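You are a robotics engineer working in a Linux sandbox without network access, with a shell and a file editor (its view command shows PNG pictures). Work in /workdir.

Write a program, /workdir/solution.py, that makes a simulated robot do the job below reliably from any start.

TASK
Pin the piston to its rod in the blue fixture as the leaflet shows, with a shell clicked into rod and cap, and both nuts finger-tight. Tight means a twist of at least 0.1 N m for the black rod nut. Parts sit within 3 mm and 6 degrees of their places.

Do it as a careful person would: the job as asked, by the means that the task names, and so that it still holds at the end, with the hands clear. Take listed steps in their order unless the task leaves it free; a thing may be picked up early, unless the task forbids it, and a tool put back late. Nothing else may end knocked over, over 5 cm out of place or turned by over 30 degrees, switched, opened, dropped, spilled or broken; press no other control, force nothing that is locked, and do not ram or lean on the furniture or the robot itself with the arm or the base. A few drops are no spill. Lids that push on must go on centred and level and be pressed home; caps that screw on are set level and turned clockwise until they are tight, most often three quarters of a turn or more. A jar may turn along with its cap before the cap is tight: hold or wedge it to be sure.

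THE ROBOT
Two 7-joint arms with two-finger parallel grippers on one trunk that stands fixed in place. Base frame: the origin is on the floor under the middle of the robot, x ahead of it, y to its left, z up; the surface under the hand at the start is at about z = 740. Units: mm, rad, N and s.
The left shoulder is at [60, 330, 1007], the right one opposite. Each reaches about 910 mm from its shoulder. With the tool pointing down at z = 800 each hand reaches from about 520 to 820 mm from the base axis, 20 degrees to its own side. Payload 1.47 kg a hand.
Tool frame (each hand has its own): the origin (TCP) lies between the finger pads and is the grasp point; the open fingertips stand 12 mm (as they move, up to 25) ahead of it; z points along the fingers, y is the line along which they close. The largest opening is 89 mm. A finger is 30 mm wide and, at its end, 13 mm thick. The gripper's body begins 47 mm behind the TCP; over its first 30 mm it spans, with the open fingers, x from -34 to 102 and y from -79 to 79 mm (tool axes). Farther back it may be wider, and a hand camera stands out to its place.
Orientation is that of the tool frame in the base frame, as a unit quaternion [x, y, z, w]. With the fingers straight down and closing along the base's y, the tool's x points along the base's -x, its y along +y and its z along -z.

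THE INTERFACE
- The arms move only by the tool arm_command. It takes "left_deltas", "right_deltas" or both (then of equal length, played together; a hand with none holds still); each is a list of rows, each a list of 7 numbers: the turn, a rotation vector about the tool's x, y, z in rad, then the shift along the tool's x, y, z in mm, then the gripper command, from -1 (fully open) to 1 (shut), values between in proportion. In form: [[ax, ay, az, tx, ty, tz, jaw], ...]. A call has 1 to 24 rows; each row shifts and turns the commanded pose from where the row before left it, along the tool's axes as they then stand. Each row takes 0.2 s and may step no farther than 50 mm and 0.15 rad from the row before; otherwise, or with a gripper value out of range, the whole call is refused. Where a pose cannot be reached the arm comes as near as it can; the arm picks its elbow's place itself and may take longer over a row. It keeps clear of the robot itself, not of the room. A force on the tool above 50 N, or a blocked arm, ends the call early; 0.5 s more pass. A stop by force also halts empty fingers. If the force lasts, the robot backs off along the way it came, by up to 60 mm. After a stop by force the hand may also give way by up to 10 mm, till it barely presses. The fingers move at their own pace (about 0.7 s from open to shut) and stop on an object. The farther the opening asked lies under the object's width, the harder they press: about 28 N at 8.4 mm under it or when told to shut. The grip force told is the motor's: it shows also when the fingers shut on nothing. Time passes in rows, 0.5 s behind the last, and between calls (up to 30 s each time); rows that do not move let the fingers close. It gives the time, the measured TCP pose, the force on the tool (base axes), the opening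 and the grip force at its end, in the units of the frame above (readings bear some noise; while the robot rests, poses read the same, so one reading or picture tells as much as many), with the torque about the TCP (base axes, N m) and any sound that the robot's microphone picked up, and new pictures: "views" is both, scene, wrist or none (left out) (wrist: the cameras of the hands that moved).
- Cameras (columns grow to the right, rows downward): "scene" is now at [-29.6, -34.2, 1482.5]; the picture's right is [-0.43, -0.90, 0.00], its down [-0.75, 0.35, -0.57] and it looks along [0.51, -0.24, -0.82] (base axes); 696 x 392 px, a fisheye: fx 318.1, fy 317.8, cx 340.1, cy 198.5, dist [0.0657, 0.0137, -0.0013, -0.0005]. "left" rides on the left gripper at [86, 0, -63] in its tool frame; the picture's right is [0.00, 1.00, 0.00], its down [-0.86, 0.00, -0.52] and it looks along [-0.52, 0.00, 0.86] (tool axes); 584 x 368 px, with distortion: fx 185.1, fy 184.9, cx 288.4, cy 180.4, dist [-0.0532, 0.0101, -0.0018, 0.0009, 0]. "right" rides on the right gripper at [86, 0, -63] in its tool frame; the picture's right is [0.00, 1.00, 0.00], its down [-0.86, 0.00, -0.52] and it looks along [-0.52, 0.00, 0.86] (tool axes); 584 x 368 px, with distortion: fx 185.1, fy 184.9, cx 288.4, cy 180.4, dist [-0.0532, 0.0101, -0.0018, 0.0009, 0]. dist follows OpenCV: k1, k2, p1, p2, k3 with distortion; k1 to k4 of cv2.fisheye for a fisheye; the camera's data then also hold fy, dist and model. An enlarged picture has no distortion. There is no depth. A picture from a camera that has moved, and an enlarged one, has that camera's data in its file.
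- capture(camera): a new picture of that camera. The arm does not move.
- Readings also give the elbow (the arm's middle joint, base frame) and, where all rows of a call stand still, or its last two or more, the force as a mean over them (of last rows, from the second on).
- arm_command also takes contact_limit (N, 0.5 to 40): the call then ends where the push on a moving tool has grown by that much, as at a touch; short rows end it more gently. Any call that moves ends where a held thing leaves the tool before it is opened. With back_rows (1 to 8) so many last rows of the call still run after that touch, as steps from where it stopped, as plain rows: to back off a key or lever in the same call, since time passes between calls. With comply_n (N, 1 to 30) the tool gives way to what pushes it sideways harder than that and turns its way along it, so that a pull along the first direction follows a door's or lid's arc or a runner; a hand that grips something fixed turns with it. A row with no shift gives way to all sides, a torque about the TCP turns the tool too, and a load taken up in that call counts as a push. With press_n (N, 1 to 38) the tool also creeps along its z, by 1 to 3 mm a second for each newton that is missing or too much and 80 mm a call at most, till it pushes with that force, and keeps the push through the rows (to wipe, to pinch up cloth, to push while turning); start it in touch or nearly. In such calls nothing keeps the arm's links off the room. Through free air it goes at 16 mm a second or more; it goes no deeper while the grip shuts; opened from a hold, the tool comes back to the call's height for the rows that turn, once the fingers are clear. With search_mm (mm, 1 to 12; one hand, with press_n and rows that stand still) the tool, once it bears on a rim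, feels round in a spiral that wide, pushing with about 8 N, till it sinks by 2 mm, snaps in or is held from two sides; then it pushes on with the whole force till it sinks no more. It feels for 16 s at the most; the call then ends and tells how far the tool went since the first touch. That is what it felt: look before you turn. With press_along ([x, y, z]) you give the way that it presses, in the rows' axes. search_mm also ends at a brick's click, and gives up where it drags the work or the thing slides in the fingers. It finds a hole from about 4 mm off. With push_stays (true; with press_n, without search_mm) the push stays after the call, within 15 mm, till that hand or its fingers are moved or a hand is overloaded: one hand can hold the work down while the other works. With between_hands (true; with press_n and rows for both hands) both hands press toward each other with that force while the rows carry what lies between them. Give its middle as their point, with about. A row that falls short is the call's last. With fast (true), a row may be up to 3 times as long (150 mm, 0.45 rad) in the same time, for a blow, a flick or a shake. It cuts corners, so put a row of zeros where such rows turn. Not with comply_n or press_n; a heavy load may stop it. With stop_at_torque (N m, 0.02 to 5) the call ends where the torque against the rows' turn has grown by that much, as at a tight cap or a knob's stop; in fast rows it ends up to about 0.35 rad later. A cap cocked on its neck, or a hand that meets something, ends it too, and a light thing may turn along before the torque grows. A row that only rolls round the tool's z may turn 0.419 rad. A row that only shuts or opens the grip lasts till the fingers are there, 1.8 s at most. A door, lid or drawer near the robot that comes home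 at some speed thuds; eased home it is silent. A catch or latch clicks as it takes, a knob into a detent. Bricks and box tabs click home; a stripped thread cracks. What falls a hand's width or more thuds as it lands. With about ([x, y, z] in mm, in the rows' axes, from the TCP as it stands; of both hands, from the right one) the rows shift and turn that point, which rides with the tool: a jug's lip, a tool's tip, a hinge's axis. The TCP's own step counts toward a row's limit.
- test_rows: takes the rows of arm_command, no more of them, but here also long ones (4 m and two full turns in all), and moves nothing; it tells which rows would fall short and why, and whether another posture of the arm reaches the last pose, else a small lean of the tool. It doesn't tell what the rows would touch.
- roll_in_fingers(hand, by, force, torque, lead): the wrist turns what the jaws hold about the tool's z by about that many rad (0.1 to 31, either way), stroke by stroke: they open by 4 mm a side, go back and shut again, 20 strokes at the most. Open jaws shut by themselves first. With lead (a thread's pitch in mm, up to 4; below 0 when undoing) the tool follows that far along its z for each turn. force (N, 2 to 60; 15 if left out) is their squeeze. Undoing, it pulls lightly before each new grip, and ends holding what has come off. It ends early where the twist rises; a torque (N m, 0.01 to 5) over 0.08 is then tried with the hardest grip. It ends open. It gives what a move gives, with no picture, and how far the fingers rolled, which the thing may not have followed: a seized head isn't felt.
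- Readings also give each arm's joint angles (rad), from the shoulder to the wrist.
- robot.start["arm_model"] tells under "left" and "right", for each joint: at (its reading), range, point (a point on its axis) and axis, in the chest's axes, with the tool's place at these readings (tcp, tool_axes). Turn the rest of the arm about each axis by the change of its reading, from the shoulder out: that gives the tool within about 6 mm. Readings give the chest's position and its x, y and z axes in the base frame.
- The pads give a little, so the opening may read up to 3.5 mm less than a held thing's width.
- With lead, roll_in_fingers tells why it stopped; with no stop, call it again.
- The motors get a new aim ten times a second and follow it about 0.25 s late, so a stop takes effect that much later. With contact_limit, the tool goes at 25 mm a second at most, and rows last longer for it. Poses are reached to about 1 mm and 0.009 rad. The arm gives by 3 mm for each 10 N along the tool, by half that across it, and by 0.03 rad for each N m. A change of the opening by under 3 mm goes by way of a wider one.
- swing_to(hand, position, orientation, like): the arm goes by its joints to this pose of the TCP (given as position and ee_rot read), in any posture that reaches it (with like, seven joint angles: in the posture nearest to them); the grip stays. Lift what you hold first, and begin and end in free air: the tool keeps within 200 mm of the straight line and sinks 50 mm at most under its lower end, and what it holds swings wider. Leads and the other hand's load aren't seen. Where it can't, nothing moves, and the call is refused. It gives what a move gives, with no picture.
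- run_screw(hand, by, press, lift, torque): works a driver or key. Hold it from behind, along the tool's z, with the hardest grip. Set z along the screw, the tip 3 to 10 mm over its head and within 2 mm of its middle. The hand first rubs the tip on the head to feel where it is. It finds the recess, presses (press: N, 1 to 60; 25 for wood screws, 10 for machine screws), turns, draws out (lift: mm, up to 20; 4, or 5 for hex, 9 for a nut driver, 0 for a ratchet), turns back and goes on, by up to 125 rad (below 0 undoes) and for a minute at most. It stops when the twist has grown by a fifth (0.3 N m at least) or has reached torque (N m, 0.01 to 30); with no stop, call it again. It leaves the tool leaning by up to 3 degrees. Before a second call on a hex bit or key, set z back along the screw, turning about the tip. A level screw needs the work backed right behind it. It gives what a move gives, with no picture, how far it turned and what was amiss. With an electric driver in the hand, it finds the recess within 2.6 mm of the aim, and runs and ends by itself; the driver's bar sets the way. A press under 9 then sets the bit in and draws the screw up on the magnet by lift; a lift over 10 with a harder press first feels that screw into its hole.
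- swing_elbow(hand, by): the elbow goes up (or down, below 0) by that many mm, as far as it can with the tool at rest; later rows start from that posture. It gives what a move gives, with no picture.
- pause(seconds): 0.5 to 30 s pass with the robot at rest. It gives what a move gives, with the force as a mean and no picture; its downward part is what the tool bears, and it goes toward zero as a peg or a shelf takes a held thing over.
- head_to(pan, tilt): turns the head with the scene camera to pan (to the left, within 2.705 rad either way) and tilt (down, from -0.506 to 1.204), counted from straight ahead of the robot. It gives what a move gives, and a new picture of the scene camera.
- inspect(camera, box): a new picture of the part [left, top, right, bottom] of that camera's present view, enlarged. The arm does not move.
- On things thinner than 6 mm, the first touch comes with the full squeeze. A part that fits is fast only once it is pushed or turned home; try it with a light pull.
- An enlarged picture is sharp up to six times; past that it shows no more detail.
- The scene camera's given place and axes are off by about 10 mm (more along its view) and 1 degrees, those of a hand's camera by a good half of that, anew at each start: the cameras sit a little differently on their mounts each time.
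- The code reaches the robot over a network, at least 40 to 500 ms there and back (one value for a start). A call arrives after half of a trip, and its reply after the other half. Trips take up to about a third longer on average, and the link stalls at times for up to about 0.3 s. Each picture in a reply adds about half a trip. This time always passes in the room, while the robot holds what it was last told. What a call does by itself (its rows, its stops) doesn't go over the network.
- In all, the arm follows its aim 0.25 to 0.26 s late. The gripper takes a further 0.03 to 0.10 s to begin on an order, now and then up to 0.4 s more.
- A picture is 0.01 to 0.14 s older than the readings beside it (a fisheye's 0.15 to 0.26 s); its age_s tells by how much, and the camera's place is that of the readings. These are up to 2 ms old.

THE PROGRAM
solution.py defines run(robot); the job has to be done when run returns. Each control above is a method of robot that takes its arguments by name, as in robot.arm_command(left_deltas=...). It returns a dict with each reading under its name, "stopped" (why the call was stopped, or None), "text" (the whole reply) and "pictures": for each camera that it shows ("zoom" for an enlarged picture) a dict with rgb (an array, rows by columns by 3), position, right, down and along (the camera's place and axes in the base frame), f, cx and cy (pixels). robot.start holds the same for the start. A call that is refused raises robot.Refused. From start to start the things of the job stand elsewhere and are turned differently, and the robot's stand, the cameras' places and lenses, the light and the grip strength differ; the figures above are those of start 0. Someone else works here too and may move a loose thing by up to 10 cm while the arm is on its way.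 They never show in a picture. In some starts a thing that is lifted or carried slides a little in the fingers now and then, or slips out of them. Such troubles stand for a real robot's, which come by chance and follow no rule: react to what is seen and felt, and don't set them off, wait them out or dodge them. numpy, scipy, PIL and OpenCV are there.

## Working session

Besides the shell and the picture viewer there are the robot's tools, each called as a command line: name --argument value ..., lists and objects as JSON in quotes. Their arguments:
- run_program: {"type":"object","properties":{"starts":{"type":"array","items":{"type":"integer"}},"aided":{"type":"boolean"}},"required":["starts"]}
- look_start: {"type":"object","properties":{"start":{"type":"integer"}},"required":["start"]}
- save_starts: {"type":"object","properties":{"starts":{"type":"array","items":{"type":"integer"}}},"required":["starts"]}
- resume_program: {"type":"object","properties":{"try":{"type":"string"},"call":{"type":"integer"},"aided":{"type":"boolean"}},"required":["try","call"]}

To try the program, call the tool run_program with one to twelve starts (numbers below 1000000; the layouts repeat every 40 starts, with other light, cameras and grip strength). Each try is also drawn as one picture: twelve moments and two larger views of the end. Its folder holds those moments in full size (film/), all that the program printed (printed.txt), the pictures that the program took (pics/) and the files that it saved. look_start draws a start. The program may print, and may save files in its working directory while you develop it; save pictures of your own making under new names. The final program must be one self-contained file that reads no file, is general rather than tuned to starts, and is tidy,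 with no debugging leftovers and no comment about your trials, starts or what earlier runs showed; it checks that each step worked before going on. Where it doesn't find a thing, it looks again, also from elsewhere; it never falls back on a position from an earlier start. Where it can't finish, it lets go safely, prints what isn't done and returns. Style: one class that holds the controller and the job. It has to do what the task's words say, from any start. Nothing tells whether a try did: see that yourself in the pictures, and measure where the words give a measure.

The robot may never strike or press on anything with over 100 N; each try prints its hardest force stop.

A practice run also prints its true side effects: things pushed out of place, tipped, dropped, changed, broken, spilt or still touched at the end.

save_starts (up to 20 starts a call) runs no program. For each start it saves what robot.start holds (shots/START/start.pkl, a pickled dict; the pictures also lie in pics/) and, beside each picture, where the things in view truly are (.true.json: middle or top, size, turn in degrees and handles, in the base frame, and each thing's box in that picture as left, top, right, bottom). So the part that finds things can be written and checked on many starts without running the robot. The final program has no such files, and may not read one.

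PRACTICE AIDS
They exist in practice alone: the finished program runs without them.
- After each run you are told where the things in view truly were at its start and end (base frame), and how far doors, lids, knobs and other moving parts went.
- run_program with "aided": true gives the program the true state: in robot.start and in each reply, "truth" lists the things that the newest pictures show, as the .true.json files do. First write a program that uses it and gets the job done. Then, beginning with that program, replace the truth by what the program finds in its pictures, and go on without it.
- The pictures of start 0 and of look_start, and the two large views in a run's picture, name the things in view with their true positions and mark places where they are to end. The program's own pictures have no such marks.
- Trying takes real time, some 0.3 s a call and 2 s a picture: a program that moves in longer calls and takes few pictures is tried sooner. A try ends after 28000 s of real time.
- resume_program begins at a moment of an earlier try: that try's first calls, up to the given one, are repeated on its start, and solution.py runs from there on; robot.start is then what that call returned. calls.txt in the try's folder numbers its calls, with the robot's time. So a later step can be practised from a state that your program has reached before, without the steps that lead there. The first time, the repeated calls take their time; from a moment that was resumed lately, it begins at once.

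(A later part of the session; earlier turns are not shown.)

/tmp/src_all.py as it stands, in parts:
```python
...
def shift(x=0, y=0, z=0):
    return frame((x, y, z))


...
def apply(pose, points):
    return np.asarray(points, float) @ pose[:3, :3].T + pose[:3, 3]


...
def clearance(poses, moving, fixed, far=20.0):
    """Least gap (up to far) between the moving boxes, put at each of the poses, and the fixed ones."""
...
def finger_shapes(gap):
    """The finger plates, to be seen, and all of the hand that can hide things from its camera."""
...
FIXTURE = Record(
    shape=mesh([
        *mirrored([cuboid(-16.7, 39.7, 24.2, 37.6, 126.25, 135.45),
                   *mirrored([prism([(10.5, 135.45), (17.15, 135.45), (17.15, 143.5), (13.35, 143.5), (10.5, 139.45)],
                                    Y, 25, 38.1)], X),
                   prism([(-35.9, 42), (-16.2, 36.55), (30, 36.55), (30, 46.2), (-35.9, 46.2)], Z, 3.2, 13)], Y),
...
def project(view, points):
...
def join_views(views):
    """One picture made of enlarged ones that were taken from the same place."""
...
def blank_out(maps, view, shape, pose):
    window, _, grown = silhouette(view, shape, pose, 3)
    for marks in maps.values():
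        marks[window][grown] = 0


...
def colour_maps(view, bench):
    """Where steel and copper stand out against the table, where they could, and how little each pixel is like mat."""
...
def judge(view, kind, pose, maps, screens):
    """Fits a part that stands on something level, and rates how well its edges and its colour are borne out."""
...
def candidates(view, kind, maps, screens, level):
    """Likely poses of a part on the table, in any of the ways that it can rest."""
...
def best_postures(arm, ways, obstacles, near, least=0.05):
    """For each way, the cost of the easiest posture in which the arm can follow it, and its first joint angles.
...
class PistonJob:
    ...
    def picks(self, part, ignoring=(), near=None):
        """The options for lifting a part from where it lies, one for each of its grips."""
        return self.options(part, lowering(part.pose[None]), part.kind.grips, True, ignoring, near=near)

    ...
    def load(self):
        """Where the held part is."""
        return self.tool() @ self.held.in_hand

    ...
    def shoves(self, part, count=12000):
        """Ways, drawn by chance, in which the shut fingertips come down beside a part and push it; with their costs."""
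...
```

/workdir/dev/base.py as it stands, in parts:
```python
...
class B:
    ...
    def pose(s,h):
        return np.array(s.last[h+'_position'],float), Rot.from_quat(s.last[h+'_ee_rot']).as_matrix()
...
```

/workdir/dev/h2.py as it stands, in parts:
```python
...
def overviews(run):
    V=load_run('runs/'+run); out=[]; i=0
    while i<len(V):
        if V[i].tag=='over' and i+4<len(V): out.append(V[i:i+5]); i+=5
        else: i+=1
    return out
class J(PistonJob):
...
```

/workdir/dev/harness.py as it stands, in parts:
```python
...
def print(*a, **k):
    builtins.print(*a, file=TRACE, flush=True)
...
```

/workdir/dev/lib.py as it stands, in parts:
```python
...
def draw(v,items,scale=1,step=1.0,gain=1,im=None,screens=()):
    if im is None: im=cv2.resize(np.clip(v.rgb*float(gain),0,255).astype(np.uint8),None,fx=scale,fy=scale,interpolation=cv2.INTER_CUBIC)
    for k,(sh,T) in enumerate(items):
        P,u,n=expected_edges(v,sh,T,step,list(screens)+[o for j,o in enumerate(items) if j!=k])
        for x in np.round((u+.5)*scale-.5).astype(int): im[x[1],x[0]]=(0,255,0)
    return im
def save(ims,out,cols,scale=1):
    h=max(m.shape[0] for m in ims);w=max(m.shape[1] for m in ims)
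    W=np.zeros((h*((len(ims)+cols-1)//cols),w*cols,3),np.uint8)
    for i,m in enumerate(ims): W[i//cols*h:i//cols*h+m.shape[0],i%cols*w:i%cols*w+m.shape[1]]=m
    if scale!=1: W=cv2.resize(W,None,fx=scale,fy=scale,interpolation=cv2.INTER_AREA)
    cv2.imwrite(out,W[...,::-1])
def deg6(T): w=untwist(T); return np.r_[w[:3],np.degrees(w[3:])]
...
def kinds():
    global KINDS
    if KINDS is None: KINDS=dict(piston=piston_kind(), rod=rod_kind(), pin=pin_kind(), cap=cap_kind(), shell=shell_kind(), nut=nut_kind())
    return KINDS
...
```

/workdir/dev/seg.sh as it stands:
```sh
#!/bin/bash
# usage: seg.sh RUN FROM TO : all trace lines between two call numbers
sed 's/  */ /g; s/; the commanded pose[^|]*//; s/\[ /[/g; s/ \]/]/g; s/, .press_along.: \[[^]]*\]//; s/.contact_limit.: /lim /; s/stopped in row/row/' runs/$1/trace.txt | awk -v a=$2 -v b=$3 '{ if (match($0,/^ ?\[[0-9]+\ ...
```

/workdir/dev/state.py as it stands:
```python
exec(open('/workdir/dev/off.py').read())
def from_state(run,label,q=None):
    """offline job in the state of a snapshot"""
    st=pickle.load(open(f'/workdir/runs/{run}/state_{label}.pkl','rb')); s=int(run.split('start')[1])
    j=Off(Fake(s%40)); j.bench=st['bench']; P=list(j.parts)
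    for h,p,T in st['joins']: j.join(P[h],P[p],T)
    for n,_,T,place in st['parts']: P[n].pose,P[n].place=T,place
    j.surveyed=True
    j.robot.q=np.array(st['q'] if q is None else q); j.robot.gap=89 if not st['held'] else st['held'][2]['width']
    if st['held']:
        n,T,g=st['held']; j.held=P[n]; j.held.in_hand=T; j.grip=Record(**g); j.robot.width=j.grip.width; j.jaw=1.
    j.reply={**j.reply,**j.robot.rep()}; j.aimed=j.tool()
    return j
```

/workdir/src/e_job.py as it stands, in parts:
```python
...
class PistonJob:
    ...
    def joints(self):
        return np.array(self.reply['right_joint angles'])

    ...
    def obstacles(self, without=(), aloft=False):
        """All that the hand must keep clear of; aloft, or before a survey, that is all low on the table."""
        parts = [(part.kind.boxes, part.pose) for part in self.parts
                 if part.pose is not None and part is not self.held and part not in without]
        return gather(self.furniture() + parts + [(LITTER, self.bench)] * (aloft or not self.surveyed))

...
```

```bash
cd /workdir; cat src/c_vision.py; cat dev/h2.py
```

```text
# ---------------------------------------------------------------- pictures

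def colour_channels(rgb):
    """Brightness, redness and yellowness, on scales that make differences independent of the exposure."""
    light = np.log(cv2.GaussianBlur(rgb.astype(np.float32), (0, 0), 0.8) + 20)
    return np.dstack([light.mean(2), 2 * (light[..., 0] - light[..., 1]), 2 * (light[..., 1] - light[..., 2])])


def make_view(picture, correction, gap):
    """A picture of the hand's camera, with the corrected camera pose."""
    given = squared(picture['position'], [picture[axis] for axis in ('right', 'down', 'along')])
    return Record(rgb=picture['rgb'], channels=colour_channels(picture['rgb']), f=picture['f'],
                  centre=(picture['cx'], picture['cy']), bend=picture.get('dist'), given=given,
                  camera=given @ correction, tool=given @ inv(CAMERA), gap=round(gap, 1), ridges={})


def project(view, points):
    local = apply(inv(view.camera), points)
    flat = local[..., :2] / np.maximum(local[..., 2:], 1e-3)
    if view.bend is not None:
        square = np.minimum((flat ** 2).sum(-1, keepdims=True), 9)
        flat = flat * (1 + view.bend[0] * square + view.bend[1] * square ** 2)
    return flat * view.f + view.centre


def inside(view, pixels, border=4):
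    return ((pixels > border) & (pixels < np.array(view.rgb.shape[1::-1]) - 1 - border)).all(-1)


def sample(image, pixels, how=cv2.INTER_LINEAR):
    pixels = pixels.astype(np.float32)
    return cv2.remap(image, pixels[..., 0], pixels[..., 1], how, borderMode=cv2.BORDER_REPLICATE)


def magnification(view, point):
    """Pixels for each mm at that point."""
    return view.f / max(apply(inv(view.camera), point)[Z], 20)


def expected_edges(view, shape, pose, step, screens):
    """Where the shape's edges should show: their points, pixels and normals in the picture."""
    points, directions = outline(shape, pose, view.camera[:3, 3], step, screens)
    pixels = project(view, points)
    along = project(view, points + 0.1 * directions) - pixels
    normals = along[:, ::-1] * (-1, 1) / np.maximum(norm(along, axis=1), 1e-9)[:, None]
    keep = inside(view, pixels)
    return points[keep], pixels[keep], normals[keep]


def nearest_edges(view, pixels, normals, reach):
    """For each expected edge: how far along its normal the likeliest real one lies, and how strong that is."""
    steps = np.arange(-int(reach) - 3, int(reach) + 4)
    across = pixels[:, None] + steps[:, None] * normals[:, None]
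    along = normals[:, None, ::-1] * (1.5, -1.5)
    profile = sum(sample(view.channels, across + side * along, cv2.INTER_CUBIC) for side in (-1, 0, 1)) / 3
    slope = norm(profile[:, 2:] - profile[:, :-2], axis=2) / 2
    before, here, after = slope[:, :-2], slope[:, 1:-1], slope[:, 2:]
    peak = (here >= before) & (here > after) & (here > 0.012)
    place = np.where(peak, steps[2:-2] + 0.5 * (before - after) / np.minimum(before - 2 * here + after, -1e-9), 0)
    merit = peak * np.minimum(here, 0.1) ** 0.7 * np.exp(-2 * (place / reach) ** 2)
    best = np.arange(len(pixels)), merit.argmax(1)
    return place[best], here[best] * peak[best]


def ridge_maps(view, shrink):
    """Edge strength in twelve directions, in a picture shrunk by that factor."""
    if shrink not in view.ridges:
        small = cv2.GaussianBlur(view.channels, (0, 0), 0.5 * shrink)[::shrink, ::shrink]
        down, right = np.gradient(small, axis=(0, 1))
        slopes = np.array([norm(np.cos(a) * right + np.sin(a) * down, axis=2) for a in np.arange(12) * np.pi / 12])
        ridges = np.maximum(slopes - 1.5 * np.roll(slopes, 6, axis=0) - 0.01, 0)
        view.ridges[shrink] = (ridges / (ridges + 0.06)).astype(np.float32)
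    return view.ridges[shrink]


def slide(view, shape, pose, reach, screens=(), plane=None):
    """Slides the shape (within the plane that has this normal) to where its edges fit best. Gives pose and merit."""
    middle = apply(pose, shape.points.mean(0))
    scale = magnification(view, middle)
    shrink = max(2, int(round(0.8 * scale)))
    size = norm(np.ptp(shape.points, axis=0))
    _, pixels, normals = expected_edges(view, shape, pose, max(1.5, size / 30), screens)
    if len(pixels) < 12:
        return pose, 0.0
    ridges, span = ridge_maps(view, shrink), int(reach * scale / shrink) + 1
    columns, rows = np.round(pixels / shrink).astype(int).T
    directions = np.round(np.arctan2(normals[:, 1], normals[:, 0]) * 12 / np.pi).astype(int) % 12
    total = np.zeros((2 * span + 1, 2 * span + 1), np.float32)
    for direction, row, column in zip(directions, rows, columns):
        top, left = max(0, span - row), max(0, span - column)
        window = ridges[direction, row - span + top:row + span + 1, column - span + left:column + span + 1]
        total[top:top + window.shape[0], left:left + window.shape[1]] += window
    row, column = np.unravel_index(total.argmax(), total.shape)
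    pixel = project(view, middle) + shrink * np.array([column - span, row - span])
    eye, ray = view.camera[:3, 3], view.camera[:3, :3] @ np.r_[(pixel - view.centre) / view.f, 1]
    plane = ray if plane is None else plane
    return frame(eye + ray * ((middle - eye) @ plane) / (ray @ plane) - middle) @ pose, total.max() / len(pixels)


def fit(views, shape, pose, spread, screens=(), basis=None, reaches=(1.6, 0.9, 0.5, 0.4)):
    """Refines a pose on the edges in the views.

    spread tells how far (mm, degrees) the pose may be off along and about the axes of basis. The result holds the
    pose, the share of the expected edges that were found, how many there were, and the weight of the measurement.
    """
    middle = apply(pose, shape.points.mean(0))
    basis = frame(middle) if basis is None else basis
    prior = np.diag(1 / np.r_[spread[:3], np.radians(spread[3:])] ** 2)
    size = norm(np.ptp(shape.points, axis=0))
    step, credit = np.clip(size / 70, 0.5, 2), min(12 * size, 1500)
    total, result = np.zeros(6), Record(pose=pose, share=0.0, count=0, weight=np.zeros((6, 6)))
    for reach in reaches:
        slopes, misses, strengths, limits = [], [], [], []
        for view in views:
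            points, pixels, normals = expected_edges(view, shape, result.pose, step, screens(view))
            if len(points) < 12:
                continue
            scale = magnification(view, middle)
            miss, strength = nearest_edges(view, pixels, normals, max(reach * scale, 2))
            local = apply(inv(view.camera), points)
            push = np.c_[normals, -(normals * local[:, :2]).sum(1) / local[:, 2]] * view.f / local[:, 2:] / scale
            push = push @ view.camera[:3, :3].T @ basis[:3, :3]
            slopes.append(np.c_[push, np.cross(apply(inv(basis), points), push)])
            misses.append(miss / scale)
            strengths.append(strength)
            limits.append(np.full(len(miss), max(0.45, 1.3 / scale)))
        if not slopes:
            return result
        slopes, misses, strengths, limits = map(np.concatenate, (slopes, misses, strengths, limits))
        change = np.zeros(6)
        for _ in range(5):
            trust = np.minimum(strengths / 0.06, 1) / (1 + ((misses - slopes @ change) / (reach / 2.5)) ** 2)
            weighted = slopes.T * trust * credit / max(len(trust), 100)
            change = np.linalg.solve(weighted @ slopes + prior, weighted @ misses - prior @ total)
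        total += change
        found = (strengths > 0.02) & (abs(misses - slopes @ change) < limits)
        result = Record(pose=basis @ twist(total) @ inv(basis) @ pose, share=found.mean(), count=len(found),
                        weight=weighted @ slopes)
    return result


def find_mat(view):
    """Where the fixture stands, judged by the red mat; None if no mat shows."""
    cell, rim = 4, 8
    xs, ys = np.arange(100, 1000, cell), np.arange(-900, 300, cell)
    points = np.stack(np.broadcast_arrays(xs[:, None], ys, TABLE), -1)
    pixels = project(view, points)
    light, red, _ = np.moveaxis(sample(view.channels, pixels), -1, 0)
    votes = np.where(red > 0.4, 1, -1) * (inside(view, pixels) & (light > np.log(55)))
    mat = np.ones(((MAT[1] - MAT[0]) // cell, (MAT[3] - MAT[2]) // cell))
    pattern = np.pad(mat, rim, constant_values=-1).astype(np.float32)
    merit = cv2.matchTemplate(votes.astype(np.float32), pattern, cv2.TM_CCORR)
    i, j = np.unravel_index(merit.argmax(), merit.shape)
    return shift(xs[i + rim] - MAT[0], ys[j + rim] - MAT[2], TABLE) if merit.max() > 0.35 * mat.size else None


def solve_camera(sightings, fingers, bench):
    """The camera's true place on the hand and the fixture's pose, from fits of the fixture and the fingers.

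    Each fit is a (view, result) pair whose weight refers to the axes of the thing that was fitted.
    """
    def whitener(result, noise):
        scatter = inv(result.weight + 1e-3 * np.eye(6)) + np.diag(np.repeat(noise, 3) ** 2)
        return inv(np.linalg.cholesky(scatter))

    def errors(values):
        correction, fixture = twist(values[:6]), bench @ twist(values[6:])
        rows = [values / np.array([8, 8, 8, 0.015, 0.015, 0.015, 50, 50, 0.3, 1e-4, 1e-4, 0.05])]
        for pairs, noise in ((sightings, (0.3, 0.0007)), (fingers, (0.1, 0.002))):
            for view, result in pairs:
                seen = view.given @ correction @ inv(view.camera) @ result.pose
                rows.append(whitener(result, noise) @ untwist(inv(view.tool if pairs is fingers else fixture) @ seen))
        return np.concatenate(rows)

    bench = frame((*bench[:2, 3], TABLE)) @ turn(Z, np.degrees(untwist(bench)[5]))
    values = np.zeros(12)
    for _ in range(4):
        now = errors(values)
        slopes = np.array([errors(values + 1e-5 * unit) - now for unit in np.eye(12)]).T / 1e-5
        values -= np.linalg.lstsq(slopes, now, rcond=None)[0]
    return twist(values[:6]), bench @ twist(values[6:]), np.sqrt(np.mean(errors(values) ** 2))


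def join_views(views):
    """One picture made of enlarged ones that were taken from the same place."""
    f = max(view.f for view in views)
    corners = np.concatenate([(np.array([(0, 0), view.rgb.shape[1::-1]]) - view.centre) * f / view.f for view in views])
    centre, size = -corners.min(0), tuple(np.ptp(corners, axis=0).astype(int).tolist())
    total = 0
    for view in views:
        scale = f / view.f
        rows, columns = (np.minimum(np.arange(n), np.arange(n)[::-1]) + 1e-3 for n in view.rgb.shape[:2])
        weighted = np.dstack([view.rgb, np.ones(view.rgb.shape[:2])]) * np.minimum(rows[:, None], columns)[..., None]
        total = total + cv2.warpAffine(weighted, np.c_[scale * np.eye(2), centre - scale * np.array(view.centre)], size)
    rgb = (total[..., :3] / np.maximum(total[..., 3:], 1e-6)).astype(np.uint8)
    return Record(**{**vars(views[0]), 'rgb': rgb, 'channels': colour_channels(rgb), 'f': f, 'centre': centre,
                     'ridges': {}})


def silhouette(view, shape, pose, grow):
    """A window of the picture, the pixels in it that the shape covers, and these grown by so many pixels."""
    pixels = np.round(project(view, apply(pose, shape.points))).astype(np.int32)
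    low = np.clip(pixels.min(0) - grow, 0, np.array(view.rgb.shape[1::-1]) - 1)
    high = np.clip(pixels.max(0) + grow + 1, low + 1, view.rgb.shape[1::-1])
    mask = np.zeros((high - low)[::-1], np.uint8)
    for corners in (pixels - low).astype(np.int32)[shape.faces]:
        cv2.fillConvexPoly(mask, corners, 1)
    return np.s_[low[1]:high[1], low[0]:high[0]], mask > 0, cv2.dilate(mask, np.ones((2 * grow + 1,) * 2)) > 0


def blank_out(maps, view, shape, pose):
    window, _, grown = silhouette(view, shape, pose, 3)
    for marks in maps.values():
        marks[window][grown] = 0


def on_plane(view, pixels, level):
    """Where the rays through the pixels meet a level plane."""
    rays = np.insert((pixels - view.centre) / view.f, 2, 1, axis=-1) @ view.camera[:3, :3].T
    return view.camera[:3, 3] + rays * (level - view.camera[Z, 3]) / np.minimum(rays[..., 2:], -1e-3)


def colour_maps(view, bench):
    """Where steel and copper stand out against the table, where they could, and how little each pixel is like mat."""
    pixels = np.dstack(np.indices(view.rgb.shape[:2])[::-1])
    x, y, _ = np.moveaxis(apply(inv(bench), on_plane(view, pixels, bench[Z, 3])), -1, 0)
    free = (view.rgb.any(-1) & (x > MAT[0] + 2) & (x < MAT[1] - 2) & (y > MAT[2] + 2)
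            & (y < np.where(abs(x) < 43, 316, 276)))
    on_mat, beside = free & (y < MAT[3] - 2), free & (y > MAT[3] + 18)
    mat = np.median(view.channels[on_mat & (view.channels[..., 1] > 0.4)], 0)
    light, red, yellow = np.moveaxis(view.channels - mat, -1, 0)
    dark = light < (np.median(light[beside]) if beside.any() else 0.4) - 0.25
    copper = free & (red > -0.4) & (yellow > 0.27)
    shown = on_mat | (free & dark) | copper
    steel = shown & (red < -0.35)
    pale = np.clip(1.25 * np.minimum(light, 0) - 5 * red - 0.6, -0.6, 1)
    return dict(steel=steel, copper=copper, both=steel | copper, shown=shown, mat=on_mat, pale=pale)


def judge(view, kind, pose, maps, screens):
    """Fits a part that stands on something level, and rates how well its edges and its colour are borne out."""
    result = fit([view], kind.shape, pose, (3, 3, 0.2, 0.2, 0.2, 6), lambda _: screens,
                 reaches=(*np.geomspace(max(3, kind.size / 30), 2, 3), 1.3, 1))
    window, body, grown = silhouette(view, kind.shape, result.pose, 6)
    colour, shown, rim = maps[kind.colour][window], maps['shown'][window], grown & ~body
    cover = (colour & body).sum() / max((shown & body).sum(), 0.5 * body.sum(), 1)
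    result.merit = result.share * cover * (1 - (colour & rim).sum() / max(rim.sum(), 1))
    return result


def candidates(view, kind, maps, screens, level):
    """Likely poses of a part on the table, in any of the ways that it can rest."""
    size = kind.size * view.f / (view.camera[Z, 3] - level)
    near, around = (cv2.blur(maps[kind.colour].astype(np.float32), (int(share * size),) * 2) for share in (0.6, 1.4))
    density = near - around
    for _ in range(kind.spots):
        row, column = np.unravel_index(density.argmax(), density.shape)
        if density[row, column] < 0.04:
            return
        cv2.circle(density, (int(column), int(row)), int(0.6 * size), 0, -1)
        for rank, rest in enumerate(kind.rests + kind.falls):
            middle = apply(rest, kind.middle)
            spot = on_plane(view, np.array([column, row]), level + middle[Z]) - (0, 0, middle[Z])
            tries = [slide(view, kind.shape, frame(spot) @ turn(Z, yaw) @ shift(*-middle[:2]) @ rest, 0.3 * kind.size,
                           screens, plane=np.eye(3)[Z]) for yaw in headings(kind, rest, min(15, 900 / kind.size))]
            for pose, _ in sorted(tries, key=lambda found: -found[1])[:2]:
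                yield pose, rank


def without(view, things):
    """The view with these (shape, pose) pairs blacked out."""
    rgb = view.rgb.copy()
    for thing in things:
        blank_out(dict(rgb=rgb), view, *thing)
    return Record(**{**vars(view), 'rgb': rgb, 'ridges': {}})


def changes(view, earlier, level):
    """Positive where the view differs from an earlier one from that place, negative where not, 0 where unknown."""
    there = project(earlier, on_plane(view, np.dstack(np.indices(view.rgb.shape[:2])[::-1]), level))
    old, near = sample(earlier.channels, there), np.ones((5, 5))
    old += np.median(view.channels - old, (0, 1))
    excess = np.maximum(view.channels - cv2.dilate(old, near), cv2.erode(old, near) - view.channels).max(2)
    known = sample(earlier.rgb, there).any(2) & view.rgb.any(2) & inside(earlier, there)
    return np.clip(10 * (excess - 0.18), -0.6, 1) * cv2.erode(known.astype(np.uint8), near, iterations=2)


def tumble(views, marks, kind, bench, random):
    """Poses, turned any way, in which a part covers most of what is marked in the views, each with its mean mark."""
    corners = kind.shape.points[kind.shape.faces] - kind.middle
    areas = norm(np.cross(corners[:, 1] - corners[:, 0], corners[:, 2] - corners[:, 0]), axis=1) / 2
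    skin = random.dirichlet((1, 1, 1), (500, 1)) @ corners[random.choice(len(areas), 500, p=areas / areas.sum())]
    shrinks = [np.sqrt(areas.sum() / 500) * view.f / (view.camera[Z, 3] - bench[Z, 3]) for view in views]
    marks = [np.pad(cv2.resize(mark.astype(np.float32), None, None, 1 / shrink, 1 / shrink, cv2.INTER_AREA), 1)
             for mark, shrink in zip(marks, shrinks)]

    def covered(points, maps):
        total = count = 0
        for view, mark, shrink in zip(views, maps, shrinks):
            pixels = (project(view, points) / shrink + 1).astype(int)
            cells = np.sort(np.ravel_multi_index((pixels[..., 1], pixels[..., 0]), mark.shape, mode='clip'))
            fresh = np.diff(cells, prepend=-1) != 0
            total, count = total + (mark.ravel()[cells] * fresh).sum(-1), count + fresh.sum(-1)
        return total, count

    spots = apply(bench, random.uniform((-295, -227, 0), (170, 320, 180), (300000, 1, 3)))
    merit = covered(spots, [np.sqrt(cv2.GaussianBlur(mark.clip(0), (0, 0), 3)) for mark in marks])[0]
    for _ in range(6):
        places, turns = spots[[merit.argmax()] * 100, 0], Rotation.from_quat(random.normal(size=(100, 4))).as_matrix()
        merit[norm(spots[:, 0] - places[0], axis=1) < 15 + 0.25 * kind.size] = 0
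        for keep, spread in zip(np.geomspace(100, 5, 20).round().astype(int), np.geomspace(0.6, 0.05, 20)):
            size = len(places), 600 // len(places), 6
            steps = random.normal(0, spread, size) * (random.random(size) < 0.6)
            steps[:, 0] = 0
            places = places[:, None] + 0.2 * kind.size * steps[..., :3]
            turns = turns[:, None] @ Rotation.from_rotvec(steps[..., 3:].reshape(-1, 3)).as_matrix().reshape(
                len(turns), -1, 3, 3)
            total, count = covered(skin[:, 0] @ turns.swapaxes(2, 3) + places[:, :, None], marks)
            chains = np.argsort(-total.max(1))[:keep]
            best = chains, total.argmax(1)[chains]
            places, turns = places[best], turns[best]
        for place, axes, cover in zip(places, turns, (total / count)[best]):
            yield frame(place, axes) @ frame(-kind.middle), cover
exec(open('/workdir/dev/lib.py').read())
def overviews(run):
    V=load_run('runs/'+run); out=[]; i=0
    while i<len(V):
        if V[i].tag=='over' and i+4<len(V): out.append(V[i:i+5]); i+=5
        else: i+=1
    return out
class J(PistonJob):
    def __init__(s,log,joins=()):
        s.random=np.random.default_rng(0); s.bench=log['bench']; s.held=None; s.backgrounds={}
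        s.parts=[Record(name=n,kind=kinds()[n],pose=T,place=pl,in_hand=None) for n,T,_,pl in log['parts']]
def hunt_case(run,call,number):
    H=pickle.load(open(f'/workdir/runs/{run}/hunt_{call}_{number}.pkl','rb')); S=overviews(run)
    first=[join_views(s) for s in S[:4]]; now=[join_views(s) for s in [s for s in S if s[-1].log['n']<=call][-len(H['lookouts']):]]
    j=J(now[0].log); j.parts=[Record(number=i,name=n,kind=kinds()[n],pose=None,place=None,in_hand=None) for i,n in enumerate(('piston', 'rod', 'cap', 'pin', 'shell', 'shell', 'nut', 'nut'))]; P=list(j.parts)
    for h,p,T in H['joins']: j.join(P[h],P[p],T)
    for n,_,T,pl in H['parts']: P[n].pose,P[n].place=T,pl
    old=J(first[-1].log)
    for k,v in zip(LOOKOUTS,first): j.backgrounds[k]=without(v,old.screens(v)[3:])
    P[number].pose=None
    truth=[(apply(inv(j.bench),t['centre']).round().tolist(),t['yaw'],t['tilt']) for t in now[0].log['truth'] or [] if NAMES.get(t['name'])==P[number].name]
    return j,P[number],dict(zip(H['lookouts'],now)),truth
def show_hunt(j,part,views,top=6):
    global tumble
    _t=tumble; R=[]; M=[]
    def spy(views,marks,*a):
        M.extend(marks)
        for x in _t(views,marks,*a): R.append(x); yield x
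    tumble=spy; t0=time.time(); T=j.hunt(part,views); tumble=_t; V=list(views.values())
    print(part.name,f'{time.time()-t0:.1f}s',None if T is None else (apply(inv(j.bench)@T,part.kind.middle).round(),deg6(inv(j.bench)@T)[3:].round()))
    for P,c in R[:top]:
        r=fit(V,part.kind.shape,P,(5,5,5,10,10,10),j.screens,reaches=(*np.geomspace(max(3, part.kind.size / 30), 2, 4), 1.3, 1))
        print('    ',apply(inv(j.bench)@P,part.kind.middle).round(),P[:3,2].round(2),f'cover {c:.2f} share {r.share:.2f} n{r.count}',np.round(offset(P,r.pose)))
    P=R[0][0] if T is None else T; ims=[]
    for v,m in zip(V,M):
        c=project(v,apply(P,part.kind.middle)).astype(int); h=int(max(60,part.kind.size*1.1))
        a=draw(v,[(part.kind.shape,P)],step=1.5); b=np.repeat((m*120+128).astype(np.uint8)[...,None],3,2)
        for im in (v.rgb,a,b): ims.append(cv2.resize(cv2.getRectSubPix(im,(2*h,2*h),tuple(c.astype(float))),(250,250),interpolation=cv2.INTER_AREA))
    save(ims,'/tmp/v.png',6)
if __name__=='__main__':
    j,part,views,truth=hunt_case(sys.argv[1],int(sys.argv[2]),int(sys.argv[3])); print(truth); show_hunt(j,part,views)
```

```bash
cd /workdir; cat > dev/o_30.py <<'E'
exec(open('/workdir/dev/state.py').read())
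j=from_state('034_start30','trouble100')
p=j.parts[-1]; print(deg6(inv(j.bench)@p.pose), apply(inv(j.bench)@p.pose,p.kind.middle), p.pose[:3,2])
print('picks',np.isfinite(j.picks(p).cost).sum())
ways,cost=j.shoves(p); print(len(cost),np.isfinite(cost).sum())
order=np.argsort(cost)[:min(300,np.isfinite(cost).sum())]
if len(order):
    eff,_=best_postures(j.arm,ways[order],j.obstacles(without=[p]),j.joints()); print(np.isfinite(eff).sum())
print(clearance(shift(z=5)@p.pose,p.kind.boxes,j.obstacles(without=[p])))
E
python3 dev/o_30.py; cat > dev/v_1.py <<'E'
exec(open('/workdir/dev/h2.py').read().split("if __name__")[0])
ims=[]
for run,n,pt in (('034_start30',100,(-33,62,5)),('034_start14',298,(-130,-5,10)),('034_start27',889,(-220,101,8))):
    S=[s for s in overviews(run) if s[-1].log['n']<=n]
    for s in S[-2:]:
        v=join_views(s); c=project(v,apply(s[0].log['bench'],pt)); 
        ims.append(cv2.resize(cv2.getRectSubPix(v.rgb,(130,130),tuple(c.astype(float))),(390,390),interpolation=cv2.INTER_CUBIC))
save(ims,'/tmp/v.png',2)
E
python3 dev/v_1.py
```

```text
[ -32.71   60.72   10.6    47.49 -173.62   -0.  ] [-32.71  60.72   5.33] [ 0.  0. -1.]
picks 0
1245 0
1.8029396078838422
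```

View /tmp/v.png

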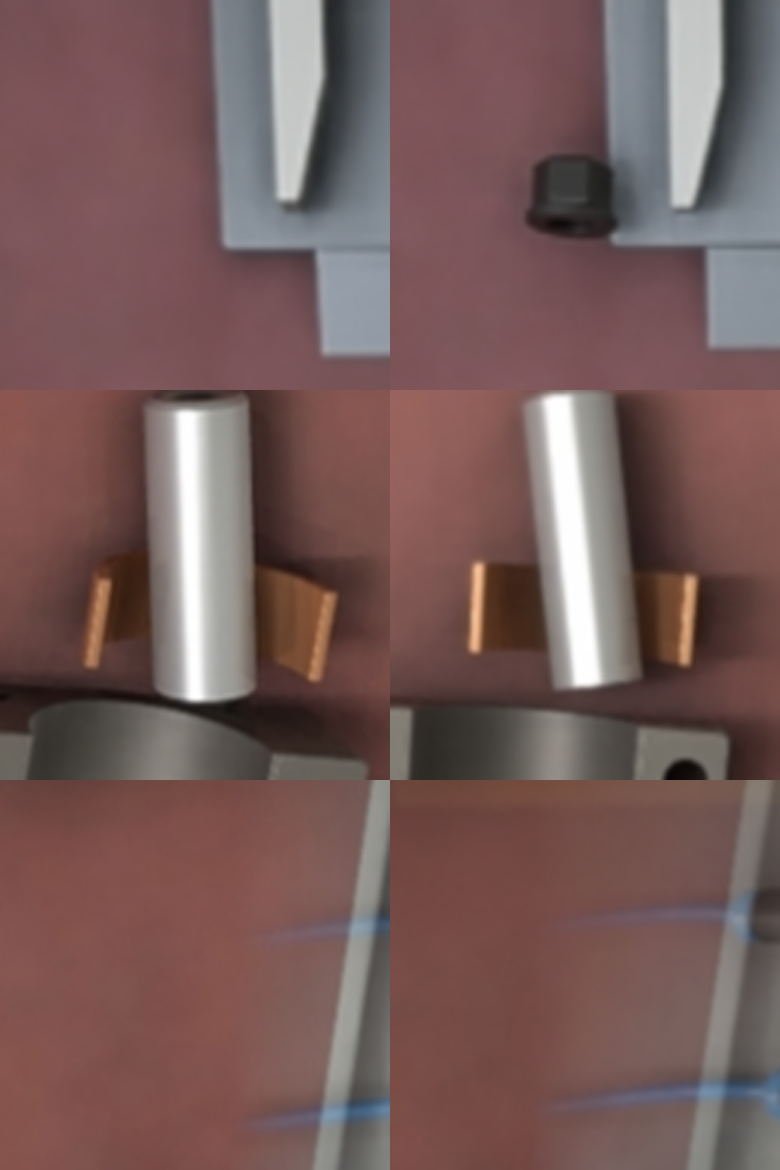

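```bash
cd /workdir; cat > dev/v_2.py <<'E'
exec(open('/workdir/dev/h2.py').read().split("if __name__")[0])
ims=[]
S=[s for s in overviews('034_start27') if s[-1].log['n']<=889]
for s in S[-4:]:
    print([v.log['n'] for v in s])
    v=join_views(s); c=project(v,apply(s[0].log['bench'],(-220,101,8))); im=v.rgb.copy(); cv2.circle(im,tuple(c.astype(int).tolist()),40,(0,255,0),2)
    ims.append(cv2.resize(im,None,fx=.5,fy=.5,interpolation=cv2.INTER_AREA))
save(ims,'/tmp/v.png',2)
E
python3 dev/v_2.py;  W=200 bash dev/seg.sh 034_start27 845 1026 | grep -v "glide err\|swing n0" | head -70
```

```text
[857, 858, 859, 860, 861]
[865, 866, 867, 868, 869]
[876, 877, 878, 879, 880]
[885, 886, 887, 888, 889]
DROP nut [-209.86 93.3 54.85 11.78 3.02 48.94]
 [851] t1214 arm_c n1 at [-206.96 91.48 85.4] F[0.3 0.5 -0.6] M[0. 0.02 -0.03] gap 38.2 
 [852] t1216 arm_c n1 at [-206.96 91.48 85.4] F[0.4 -0.5 0.3] M[0.02 0.01 -0.01] gap 0.3 
Trouble: the nut has slipped.
== snapshot trouble852 call 852
 [853] t1217 arm_c n1 at [-207.06 91.48 85.4] F[-0.2 -0.9 -0.5] M[-0.01 -0.02 0.01] gap 0.3 
 [854] t1220 arm_c n11 at [-159.2 51.85 249.91] F[-0.1 0.1 -0.5] M[0.03 0.01 0.] gap 0.3 
 [855] t1223 arm_c n7 at [-129.72 29.63 348.21] F[-0.4 -0.3 0.1] M[-0.02 0. 0.01] gap 0.3 
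 [856] t1224 arm_c n1 at [-129.82 29.73 347.81] F[-0.7 -0.1 -0.1] M[-0.04 -0.01 -0.02] gap 88.8 
 [864] t1237 arm_c n1 at [-59.64 -109.83 348.02] F[0. 1. -0.5] M[0.03 0. -0.02] gap 88.8 
 [875] t1255 arm_c n1 at [-60.42 149.37 348.11] F[0.3 0. -0.4] M[0. 0. -0.02] gap 88.8 
 [884] t1268 arm_c n1 at [-190.75 -0.82 348.12] F[0.5 1. -0.2] M[0.01 0.01 0.] gap 88.8 
HUNT nut None 34s
>> survey nut MISSING nut[-209. -109. 5.]
LANDED nut [([-209.0, -109.0, 6.0], -74.0, 0), ([-220.0, 101.0, 8.0], 57.0, 96)]
>> plan nut cost 9.6 t42a-104D -> LAY[-170. -5. 0.05 -0. -0. -0.05] 9.0s
 [890] t1302 arm_c n1 at [-190.75 -0.81 348.11] F[-0.8 1.1 -0.5] M[0. -0.02 -0.02] gap 23.5 
 [894] t1307 arm_c n1 at [-195.09 -56.81 79.01] F[-1.3 0.7 -0.3] M[0.02 -0.01 0.] gap 23.5 
>> see nut share 0.97 n386 change [0.11 -0.38 0. -0. 0.01 -0.02] at [-208.7 -109.48 0.05 -0.01 -0. -104.04] [([-209.3, -109.5, 5.7], -74.0, 0), ([-220.1, 100.5, 7.7], 57.0, 96)]
 [896] t1309 arm_c n2 at [-199.4 -71.61 61.31] F[-0.5 0.2 1.2] M[0.02 0.03 0.02] gap 23.5 
 [897] t1310 arm_c n1 at [-199.9 -74.81 59.21] F[0. 0.3 -0.4] M[-0.01 0.01 -0.02] gap 23.5 
 [898] t1311 arm_c n1 at [-200.91 -77.41 57.11] F[0.2 0.5 0.4] M[-0.01 0. 0.02] gap 23.5 
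 [899] t1313 arm_c n7 {lim 5} at [-206.12 -98.21 34.01] F[-0.5 -0.6 -1.4] M[0.01 -0.03 0.] gap 23.5 
 [900] t1314 arm_c n3 {lim 5} at [-205.92 -100.21 31.51] F[-0.3 0.3 -0.3] M[0.02 -0.01 -0.03] gap 23.5 
 [901] t1315 arm_c n1 at [-205.92 -100.11 31.51] F[-0.1 -0.3 -0.7] M[0. -0.04 0.03] gap 13.0 
 [902] t1317 arm_c n3 at [-205.83 -100.11 71.51] F[-0.6 -0.1 0.6] M[0.02 0.01 0.01] gap 13.0 
>> hand nut share 1.00 n245 change [0.02 -0.31 -0.43 0.12 -0.25 0.04] at [-208.46 -109.35 40.4 -0.27 -0.13 -103.83] [([-208.3, -109.5, 46.7], -74.0, 0), ([-220.1, 100.5, 7.7], 57.0, 96)]
 [904] t1320 arm_c n7 at [-164.74 3.96 67.71] F[-0.3 0.5 0.5] M[-0.01 0. -0.03] gap 13.0 
>> hand nut share 1.00 n241 change [-0.08 0.33 1.29 0.1 -0.01 -0.02] at [-170.05 -5.65 35.93 -0.28 0.32 -0.41] [([-170.2, -5.5, 41.7], -90.0, 0), ([-220.1, 100.5, 7.7], 57.0, 96)]
 [906] t1323 arm_c n7 {lim 5} at [-164.84 3.56 38.91] F[0.1 0.3 -0.2] M[0.02 -0.02 0.] gap 13.0 
 [907] t1326 arm_c n13 {lim 2} at [-164.74 3.66 31.31] F[0.6 0.2 0.9] M[0. -0.01 0.] gap 13.0 row 11 : TOUCH
>> felt True nut [-169.81 -4.77 0.44 0.19 0.24 -0.41]
 [908] t1327 arm_c n1 at [-164.74 3.66 31.31] F[-0.4 0.4 -0.1] M[0.01 0.02 0.03] gap 24.1 
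 [909] t1329 arm_c n5 at [-142.41 42.14 79.51] F[-0.2 0.5 -1.1] M[0. -0.06 0.01] gap 24.1 
 [910] t1330 arm_c n1 at [-143.11 42.14 89.11] F[-0.1 -0.4 0.4] M[0. 0.03 -0.03] gap 24.1 
 [914] t1336 arm_c n1 at [-130.02 30.14 347.61] F[0.3 -0.3 -0.2] M[0.03 -0.01 0.] gap 88.7 
 [923] t1350 arm_c n1 at [-60.34 -109.92 347.01] F[1.2 -0.6 0.5] M[-0.03 -0.01 0.05] gap 88.7 
 [934] t1370 arm_c n1 at [-60.02 149.08 347.81] F[0.5 0. -0.2] M[-0.01 0.02 0.] gap 88.7 
 [943] t1383 arm_c n1 at [-190.45 -0.21 348.42] F[0.4 -0.1 -1.1] M[-0.03 0.04 -0.02] gap 88.7 
HUNT nut (array([-219., 100., 11.]), array([21., 5., 131.])) 31s
>> survey nut[-219. 100. 11.] nut[-170. -4. 5.]
>> plan nut cost 3.1 flats t0a-0U -> t0a-0U 3.9s
 [949] t1416 arm_c n1 at [-190.55 -0.2 348.41] F[0. 0.4 -0.2] M[-0.01 -0.01 -0.05] gap 23.5 
>> see nut share 0.97 n385 change [-0.09 -0.47 0. 0.01 -0.01 0.02] at [-170.25 -4.97 0.05 -0.01 -0.01 179.81] [([-170.2, -4.5, 5.7], -90.0, 0), ([-220.1, 100.5, 7.7], 57.0, 96)]
 [956] t1424 arm_c n2 at [-169.54 -5.82 71.31] F[-0.3 -0.8 -0.4] M[0. 0.01 0.01] gap 23.5 
 [957] t1425 arm_c n2 at [-171.84 -3.92 67.11] F[-0.4 -0.4 -0.6] M[-0.01 0.02 0.04] gap 23.5 
 [958] t1426 arm_c n1 at [-170.14 -4.82 63.31] F[-0.1 0.4 -0.8] M[0.01 0.04 -0.02] gap 23.5 
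 [959] t1428 arm_c n7 {lim 5} at [-169.44 -6.32 31.51] F[-0.8 -0.4 -1.4] M[-0.02 -0.01 -0.03] gap 23.5 
 [960] t1430 arm_c n2 {lim 5} at [-169.44 -4.12 29.41] F[-0.3 0.3 -0.1] M[-0.02 -0.01 0.] gap 23.5 
 [961] t1431 arm_c n1 at [-170.24 -4.22 29.41] F[-0.4 -0.1 0.4] M[0.02 0.03 0.] gap 12.9 
 [962] t1432 arm_c n3 at [-170.24 -3.72 69.41] F[-0.1 0.4 0.8] M[0. -0.03 -0.01] gap 12.9 
>> hand nut share 0.99 n252 change [0.14 0.03 0.14 -0.04 -0.02 0.01] at [-170.05 -3.73 39.91 -0.17 -0.06 179.59] [([-170.2, -3.5, 46.7], -90.0, 0), ([-220.1, 100.5, 7.7], 57.0, 96)]
 [964] t1437 arm_c n13 at [0.78 32.24 250.12] F[-0.4 1.1 -0.7] M[0. -0.02 -0.01] gap 12.9 
>> hand nut share 1.00 n248 change [-0.05 0.14 0.43 -0.08 -0.01 -0.04] at [0.62 32.11 220.18 0.09 0.35 -0.49] [([0.8, 32.3, 226.7], -90.0, 0), ([-220.1, 100.5, 7.7], 57.0, 96)]
>> see rod share 0.80 n639 change [0.01 -0.03 0.05 -0.05 -0.36 0.27] at [0.16 -0.01 153.78 -0.02 -0.13 -0.11] [([-0.2, 0.3, 107.7], -90.0, 0)]
 [967] t1439 arm_c n2 at [-0.92 32.33 234.61] F[0.3 -0.5 -0.5] M[0.03 0.01 0.02] gap 12.9 
 [968] t1440 arm_c n1 at [0.98 32.23 231.21] F[-0.5 -0.6 0.2] M[-0.02 0. 0.] gap 12.9 
 [969] t1442 arm_c n1 at [0.78 31.73 229.11] F[-1.4 0.5 0.7] M[-0.01 -0.02 -0.03] gap 12.9 
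 [970] t1444 arm_c n15 {lim 2} at [0.78 31.73 222.91] F[-0.2 0.3 -0.2] M[-0.03 0.01 0.01] gap 12.9 row 8 : TOUCH
>> felt True nut [0.91 31.54 193.32 -0.3 -0.15 -0.18]
 [971] t1448 arm_c n3 {'press_n': 4, 'search_mm': 4} at [0.08 32.13 217.31] F[-0.7 -0.2 0.7] M[0.01 -0.02 -0.03] gap 12.9 the right tool went since the first touch: [-1.1, -0.2, -5.8] | row 3 : it san
 [972] t1449 arm_c n1 at [0.08 32.03 217.21] F[0.1 0.3 0.2] M[-0.01 -0.03 -0.03] gap 24.5 
 [973] t1450 arm_c n5 at [-0.12 32.24 281.61] F[-0.1 0. 0.3] M[0.02 0. 0.] gap 24.5 
 [974] t1452 arm_c n1 at [-0.02 32.44 281.81] F[1.5 0.4 -0.3] M[-0.02 -0.01 -0.04] gap 24.5 
 [975] t1453 arm_c n3 at [-0.22 31.93 257.31] F[-0.3 0.2 0.4] M[0.01 0.01 -0.01] gap 24.5 
>> see nut share 1.00 n383 change [0.31 -0.04 -0.97 0.02 -0.02 -0.45] at [0.45 31.97 187.69 -0.01 -0.15 -0.56] [([0.8, 32.3, 194.7], -90.0, 0), ([-220.1, 100.5, 7.7], 57.0, 96)]
 [977] t1455 arm_c n2 at [0.08 32.04 236.51] F[-0.2 -0.3 -0.3] M[-0.01 0.02 0.01] gap 24.5 
 [978] t1456 arm_c n1 at [0.18 32.64 232.51] F[-0.3 -0.7 0.1] M[0.02 0.01 -0.02] gap 24.5 
 [979] t1457 arm_c n1 at [0.18 31.84 229.81] F[0.5 0.4 0.5] M[-0.01 0.03 -0.04] gap 24.5 
 [980] t1460 arm_c n9 {lim 5} at [0.78 32.34 219.11] F[0.2 0.1 0.2] M[0.03 0.01 0.02] gap 24.5 
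```

View /tmp/v.png

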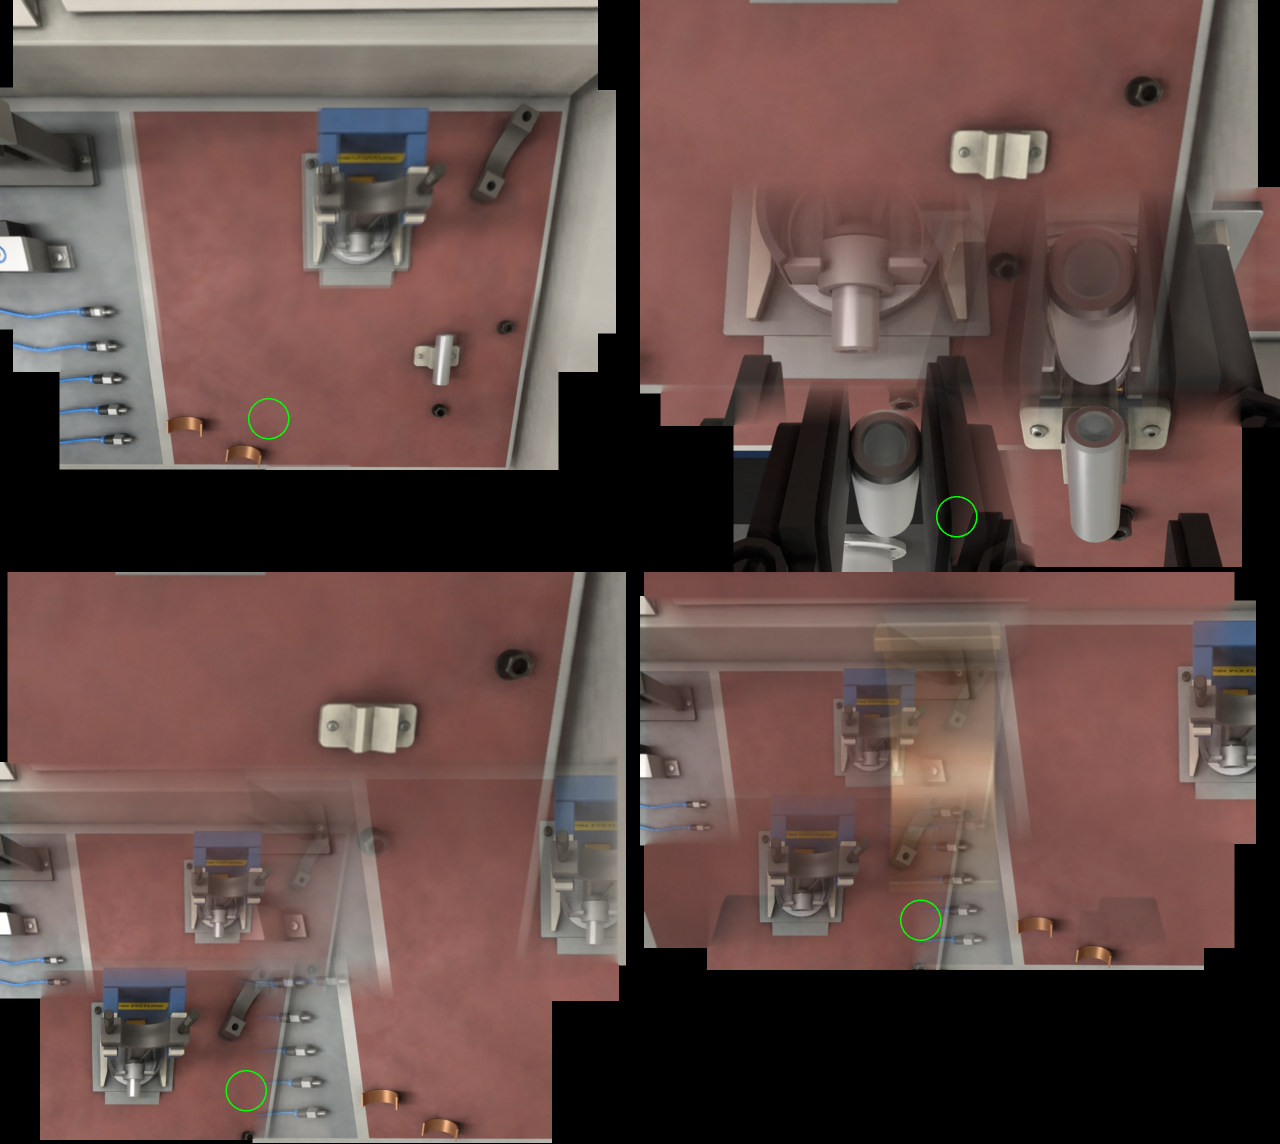

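```bash
cd /workdir; sed -n '/^def load_run/,/^def /p' dev/lib.py; ls runs/034_start27/pics | wc -l; ls runs/034_start27/pics | head -5; ls runs/034_start27/pics | tail -5; python3 -c "
import pickle; print(len(pickle.load(open('runs/034_start27/log.pkl','rb'))))"
```

```text
def load_run(d):
    """views of a run, in order, with .log entry"""
    L=pickle.load(open(d+'/log.pkl','rb')); files=sorted(f for f in glob.glob(d+'/pics/*.png') if not f.split('/')[-1].startswith('000'))
    assert len(files)==len(L),(len(files),len(L))
    out=[]
    for f,l in zip(files,L):
        v=make_view(dict(l['pic'],rgb=cv2.imread(f)[...,::-1].copy()),l['correction'],l['gap']); v.log=l; v.tag=l['tag']; v.file=f; out.append(v)
    return out
KINDS=None
def kinds():
606
000_left.json
000_left.png
000_right.json
000_right.png
000_scene.json
994_zoom.png
995_zoom.json
995_zoom.png
996_zoom.json
996_zoom.png
300
```

```bash
cd /workdir; sed -i "s|files=sorted(f for f in glob.glob(d+'/pics/\*.png') if not f.split('/')\[-1\].startswith('000'))|files=sorted((f for f in glob.glob(d+'/pics/*.png') if not f.split('/')[-1].startswith('000')),key=lambda f:int(f.split('/')[-1].split('_')[0]))|" dev/lib.py; cat > dev/v_3.py <<'E'
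exec(open('/workdir/dev/h2.py').read().split("if __name__")[0])
ims=[]
for run,n,pt,k,cnt in (('034_start27',889,(-220,101,8),7,4),('034_start30',100,(-33,64,8),7,1)):
    S=[s for s in overviews(run) if s[-1].log['n']<=n]
    for s in S[-cnt:]:
        v=join_views(s); B=s[0].log['bench']; c=project(v,apply(B,pt)); j=J(s[0].log)
        maps=colour_maps(v,B); kind=kinds()['nut']; sc=[(finger_shapes(v.gap).whole, v.tool), (FIXTURE.shape, B)]
        for x in sc: blank_out(maps,v,*x)
        R=[(judge(v,kind,P,maps,sc),r) for P,r in candidates(v,kind,maps,sc,B[2,3]) if norm(apply(inv(B),P[:3,3])-pt)<25]
        print(run,[(r,round(x.share,2),round(x.merit,2)) for x,r in R])
        crop=lambda im: cv2.resize(cv2.getRectSubPix(im,(60,60),tuple(c.astype(float))),(200,200),interpolation=cv2.INTER_CUBIC)
        ims+= [crop(v.rgb),crop(np.repeat(maps['steel'][...,None]*np.uint8(255),3,2))]
        for rank in range(3):
            b=[x for x,r in R if r==rank]
            ims.append(crop(draw(v,[(kind.shape,max(b,key=lambda x:x.merit).pose)]) if b else v.rgb*0))
save(ims,'/tmp/v.png',5)
E
python3 dev/v_3.py
```

```text
034_start27 [(0, np.float64(0.56), np.float64(0.29)), (0, np.float64(0.54), np.float64(0.28)), (1, np.float64(0.64), np.float64(0.33)), (1, np.float64(0.59), np.float64(0.3)), (2, np.float64(0.64), np.float64(0.33)), (2, np.float64(0.62), np.float64(0.32))]
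034_start27 [(0, np.float64(0.54), np.float64(0.26)), (0, np.float64(0.58), np.float64(0.28)), (1, np.float64(0.45), np.float64(0.11)), (1, np.float64(0.41), np.float64(0.1)), (2, np.float64(0.7), np.float64(0.34)), (2, np.float64(0.66), np.float64(0.33))]
034_start27 [(0, np.float64(0.47), np.float64(0.26)), (0, np.float64(0.45), np.float64(0.25)), (1, np.float64(0.5), np.float64(0.28)), (1, np.float64(0.48), np.float64(0.26)), (2, np.float64(0.67), np.float64(0.38)), (2, np.float64(0.6), np.float64(0.35))]
034_start27 [(0, np.float64(0.57), np.float64(0.3)), (0, np.float64(0.55), np.float64(0.28)), (1, np.float64(0.54), np.float64(0.28)), (1, np.float64(0.57), np.float64(0.29)), (2, np.float64(0.59), np.float64(0.29)), (2, np.float64(0.61), np.float64(0.31))]
034_start30 [(0, np.float64(0.45), np.float64(0.28)), (0, np.float64(0.42), np.float64(0.27)), (1, np.float64(0.54), np.float64(0.3)), (1, np.float64(0.64), np.float64(0.48)), (2, np.float64(0.73), np.float64(0.45)), (2, np.float64(0.72), np.float64(0.45))]
```

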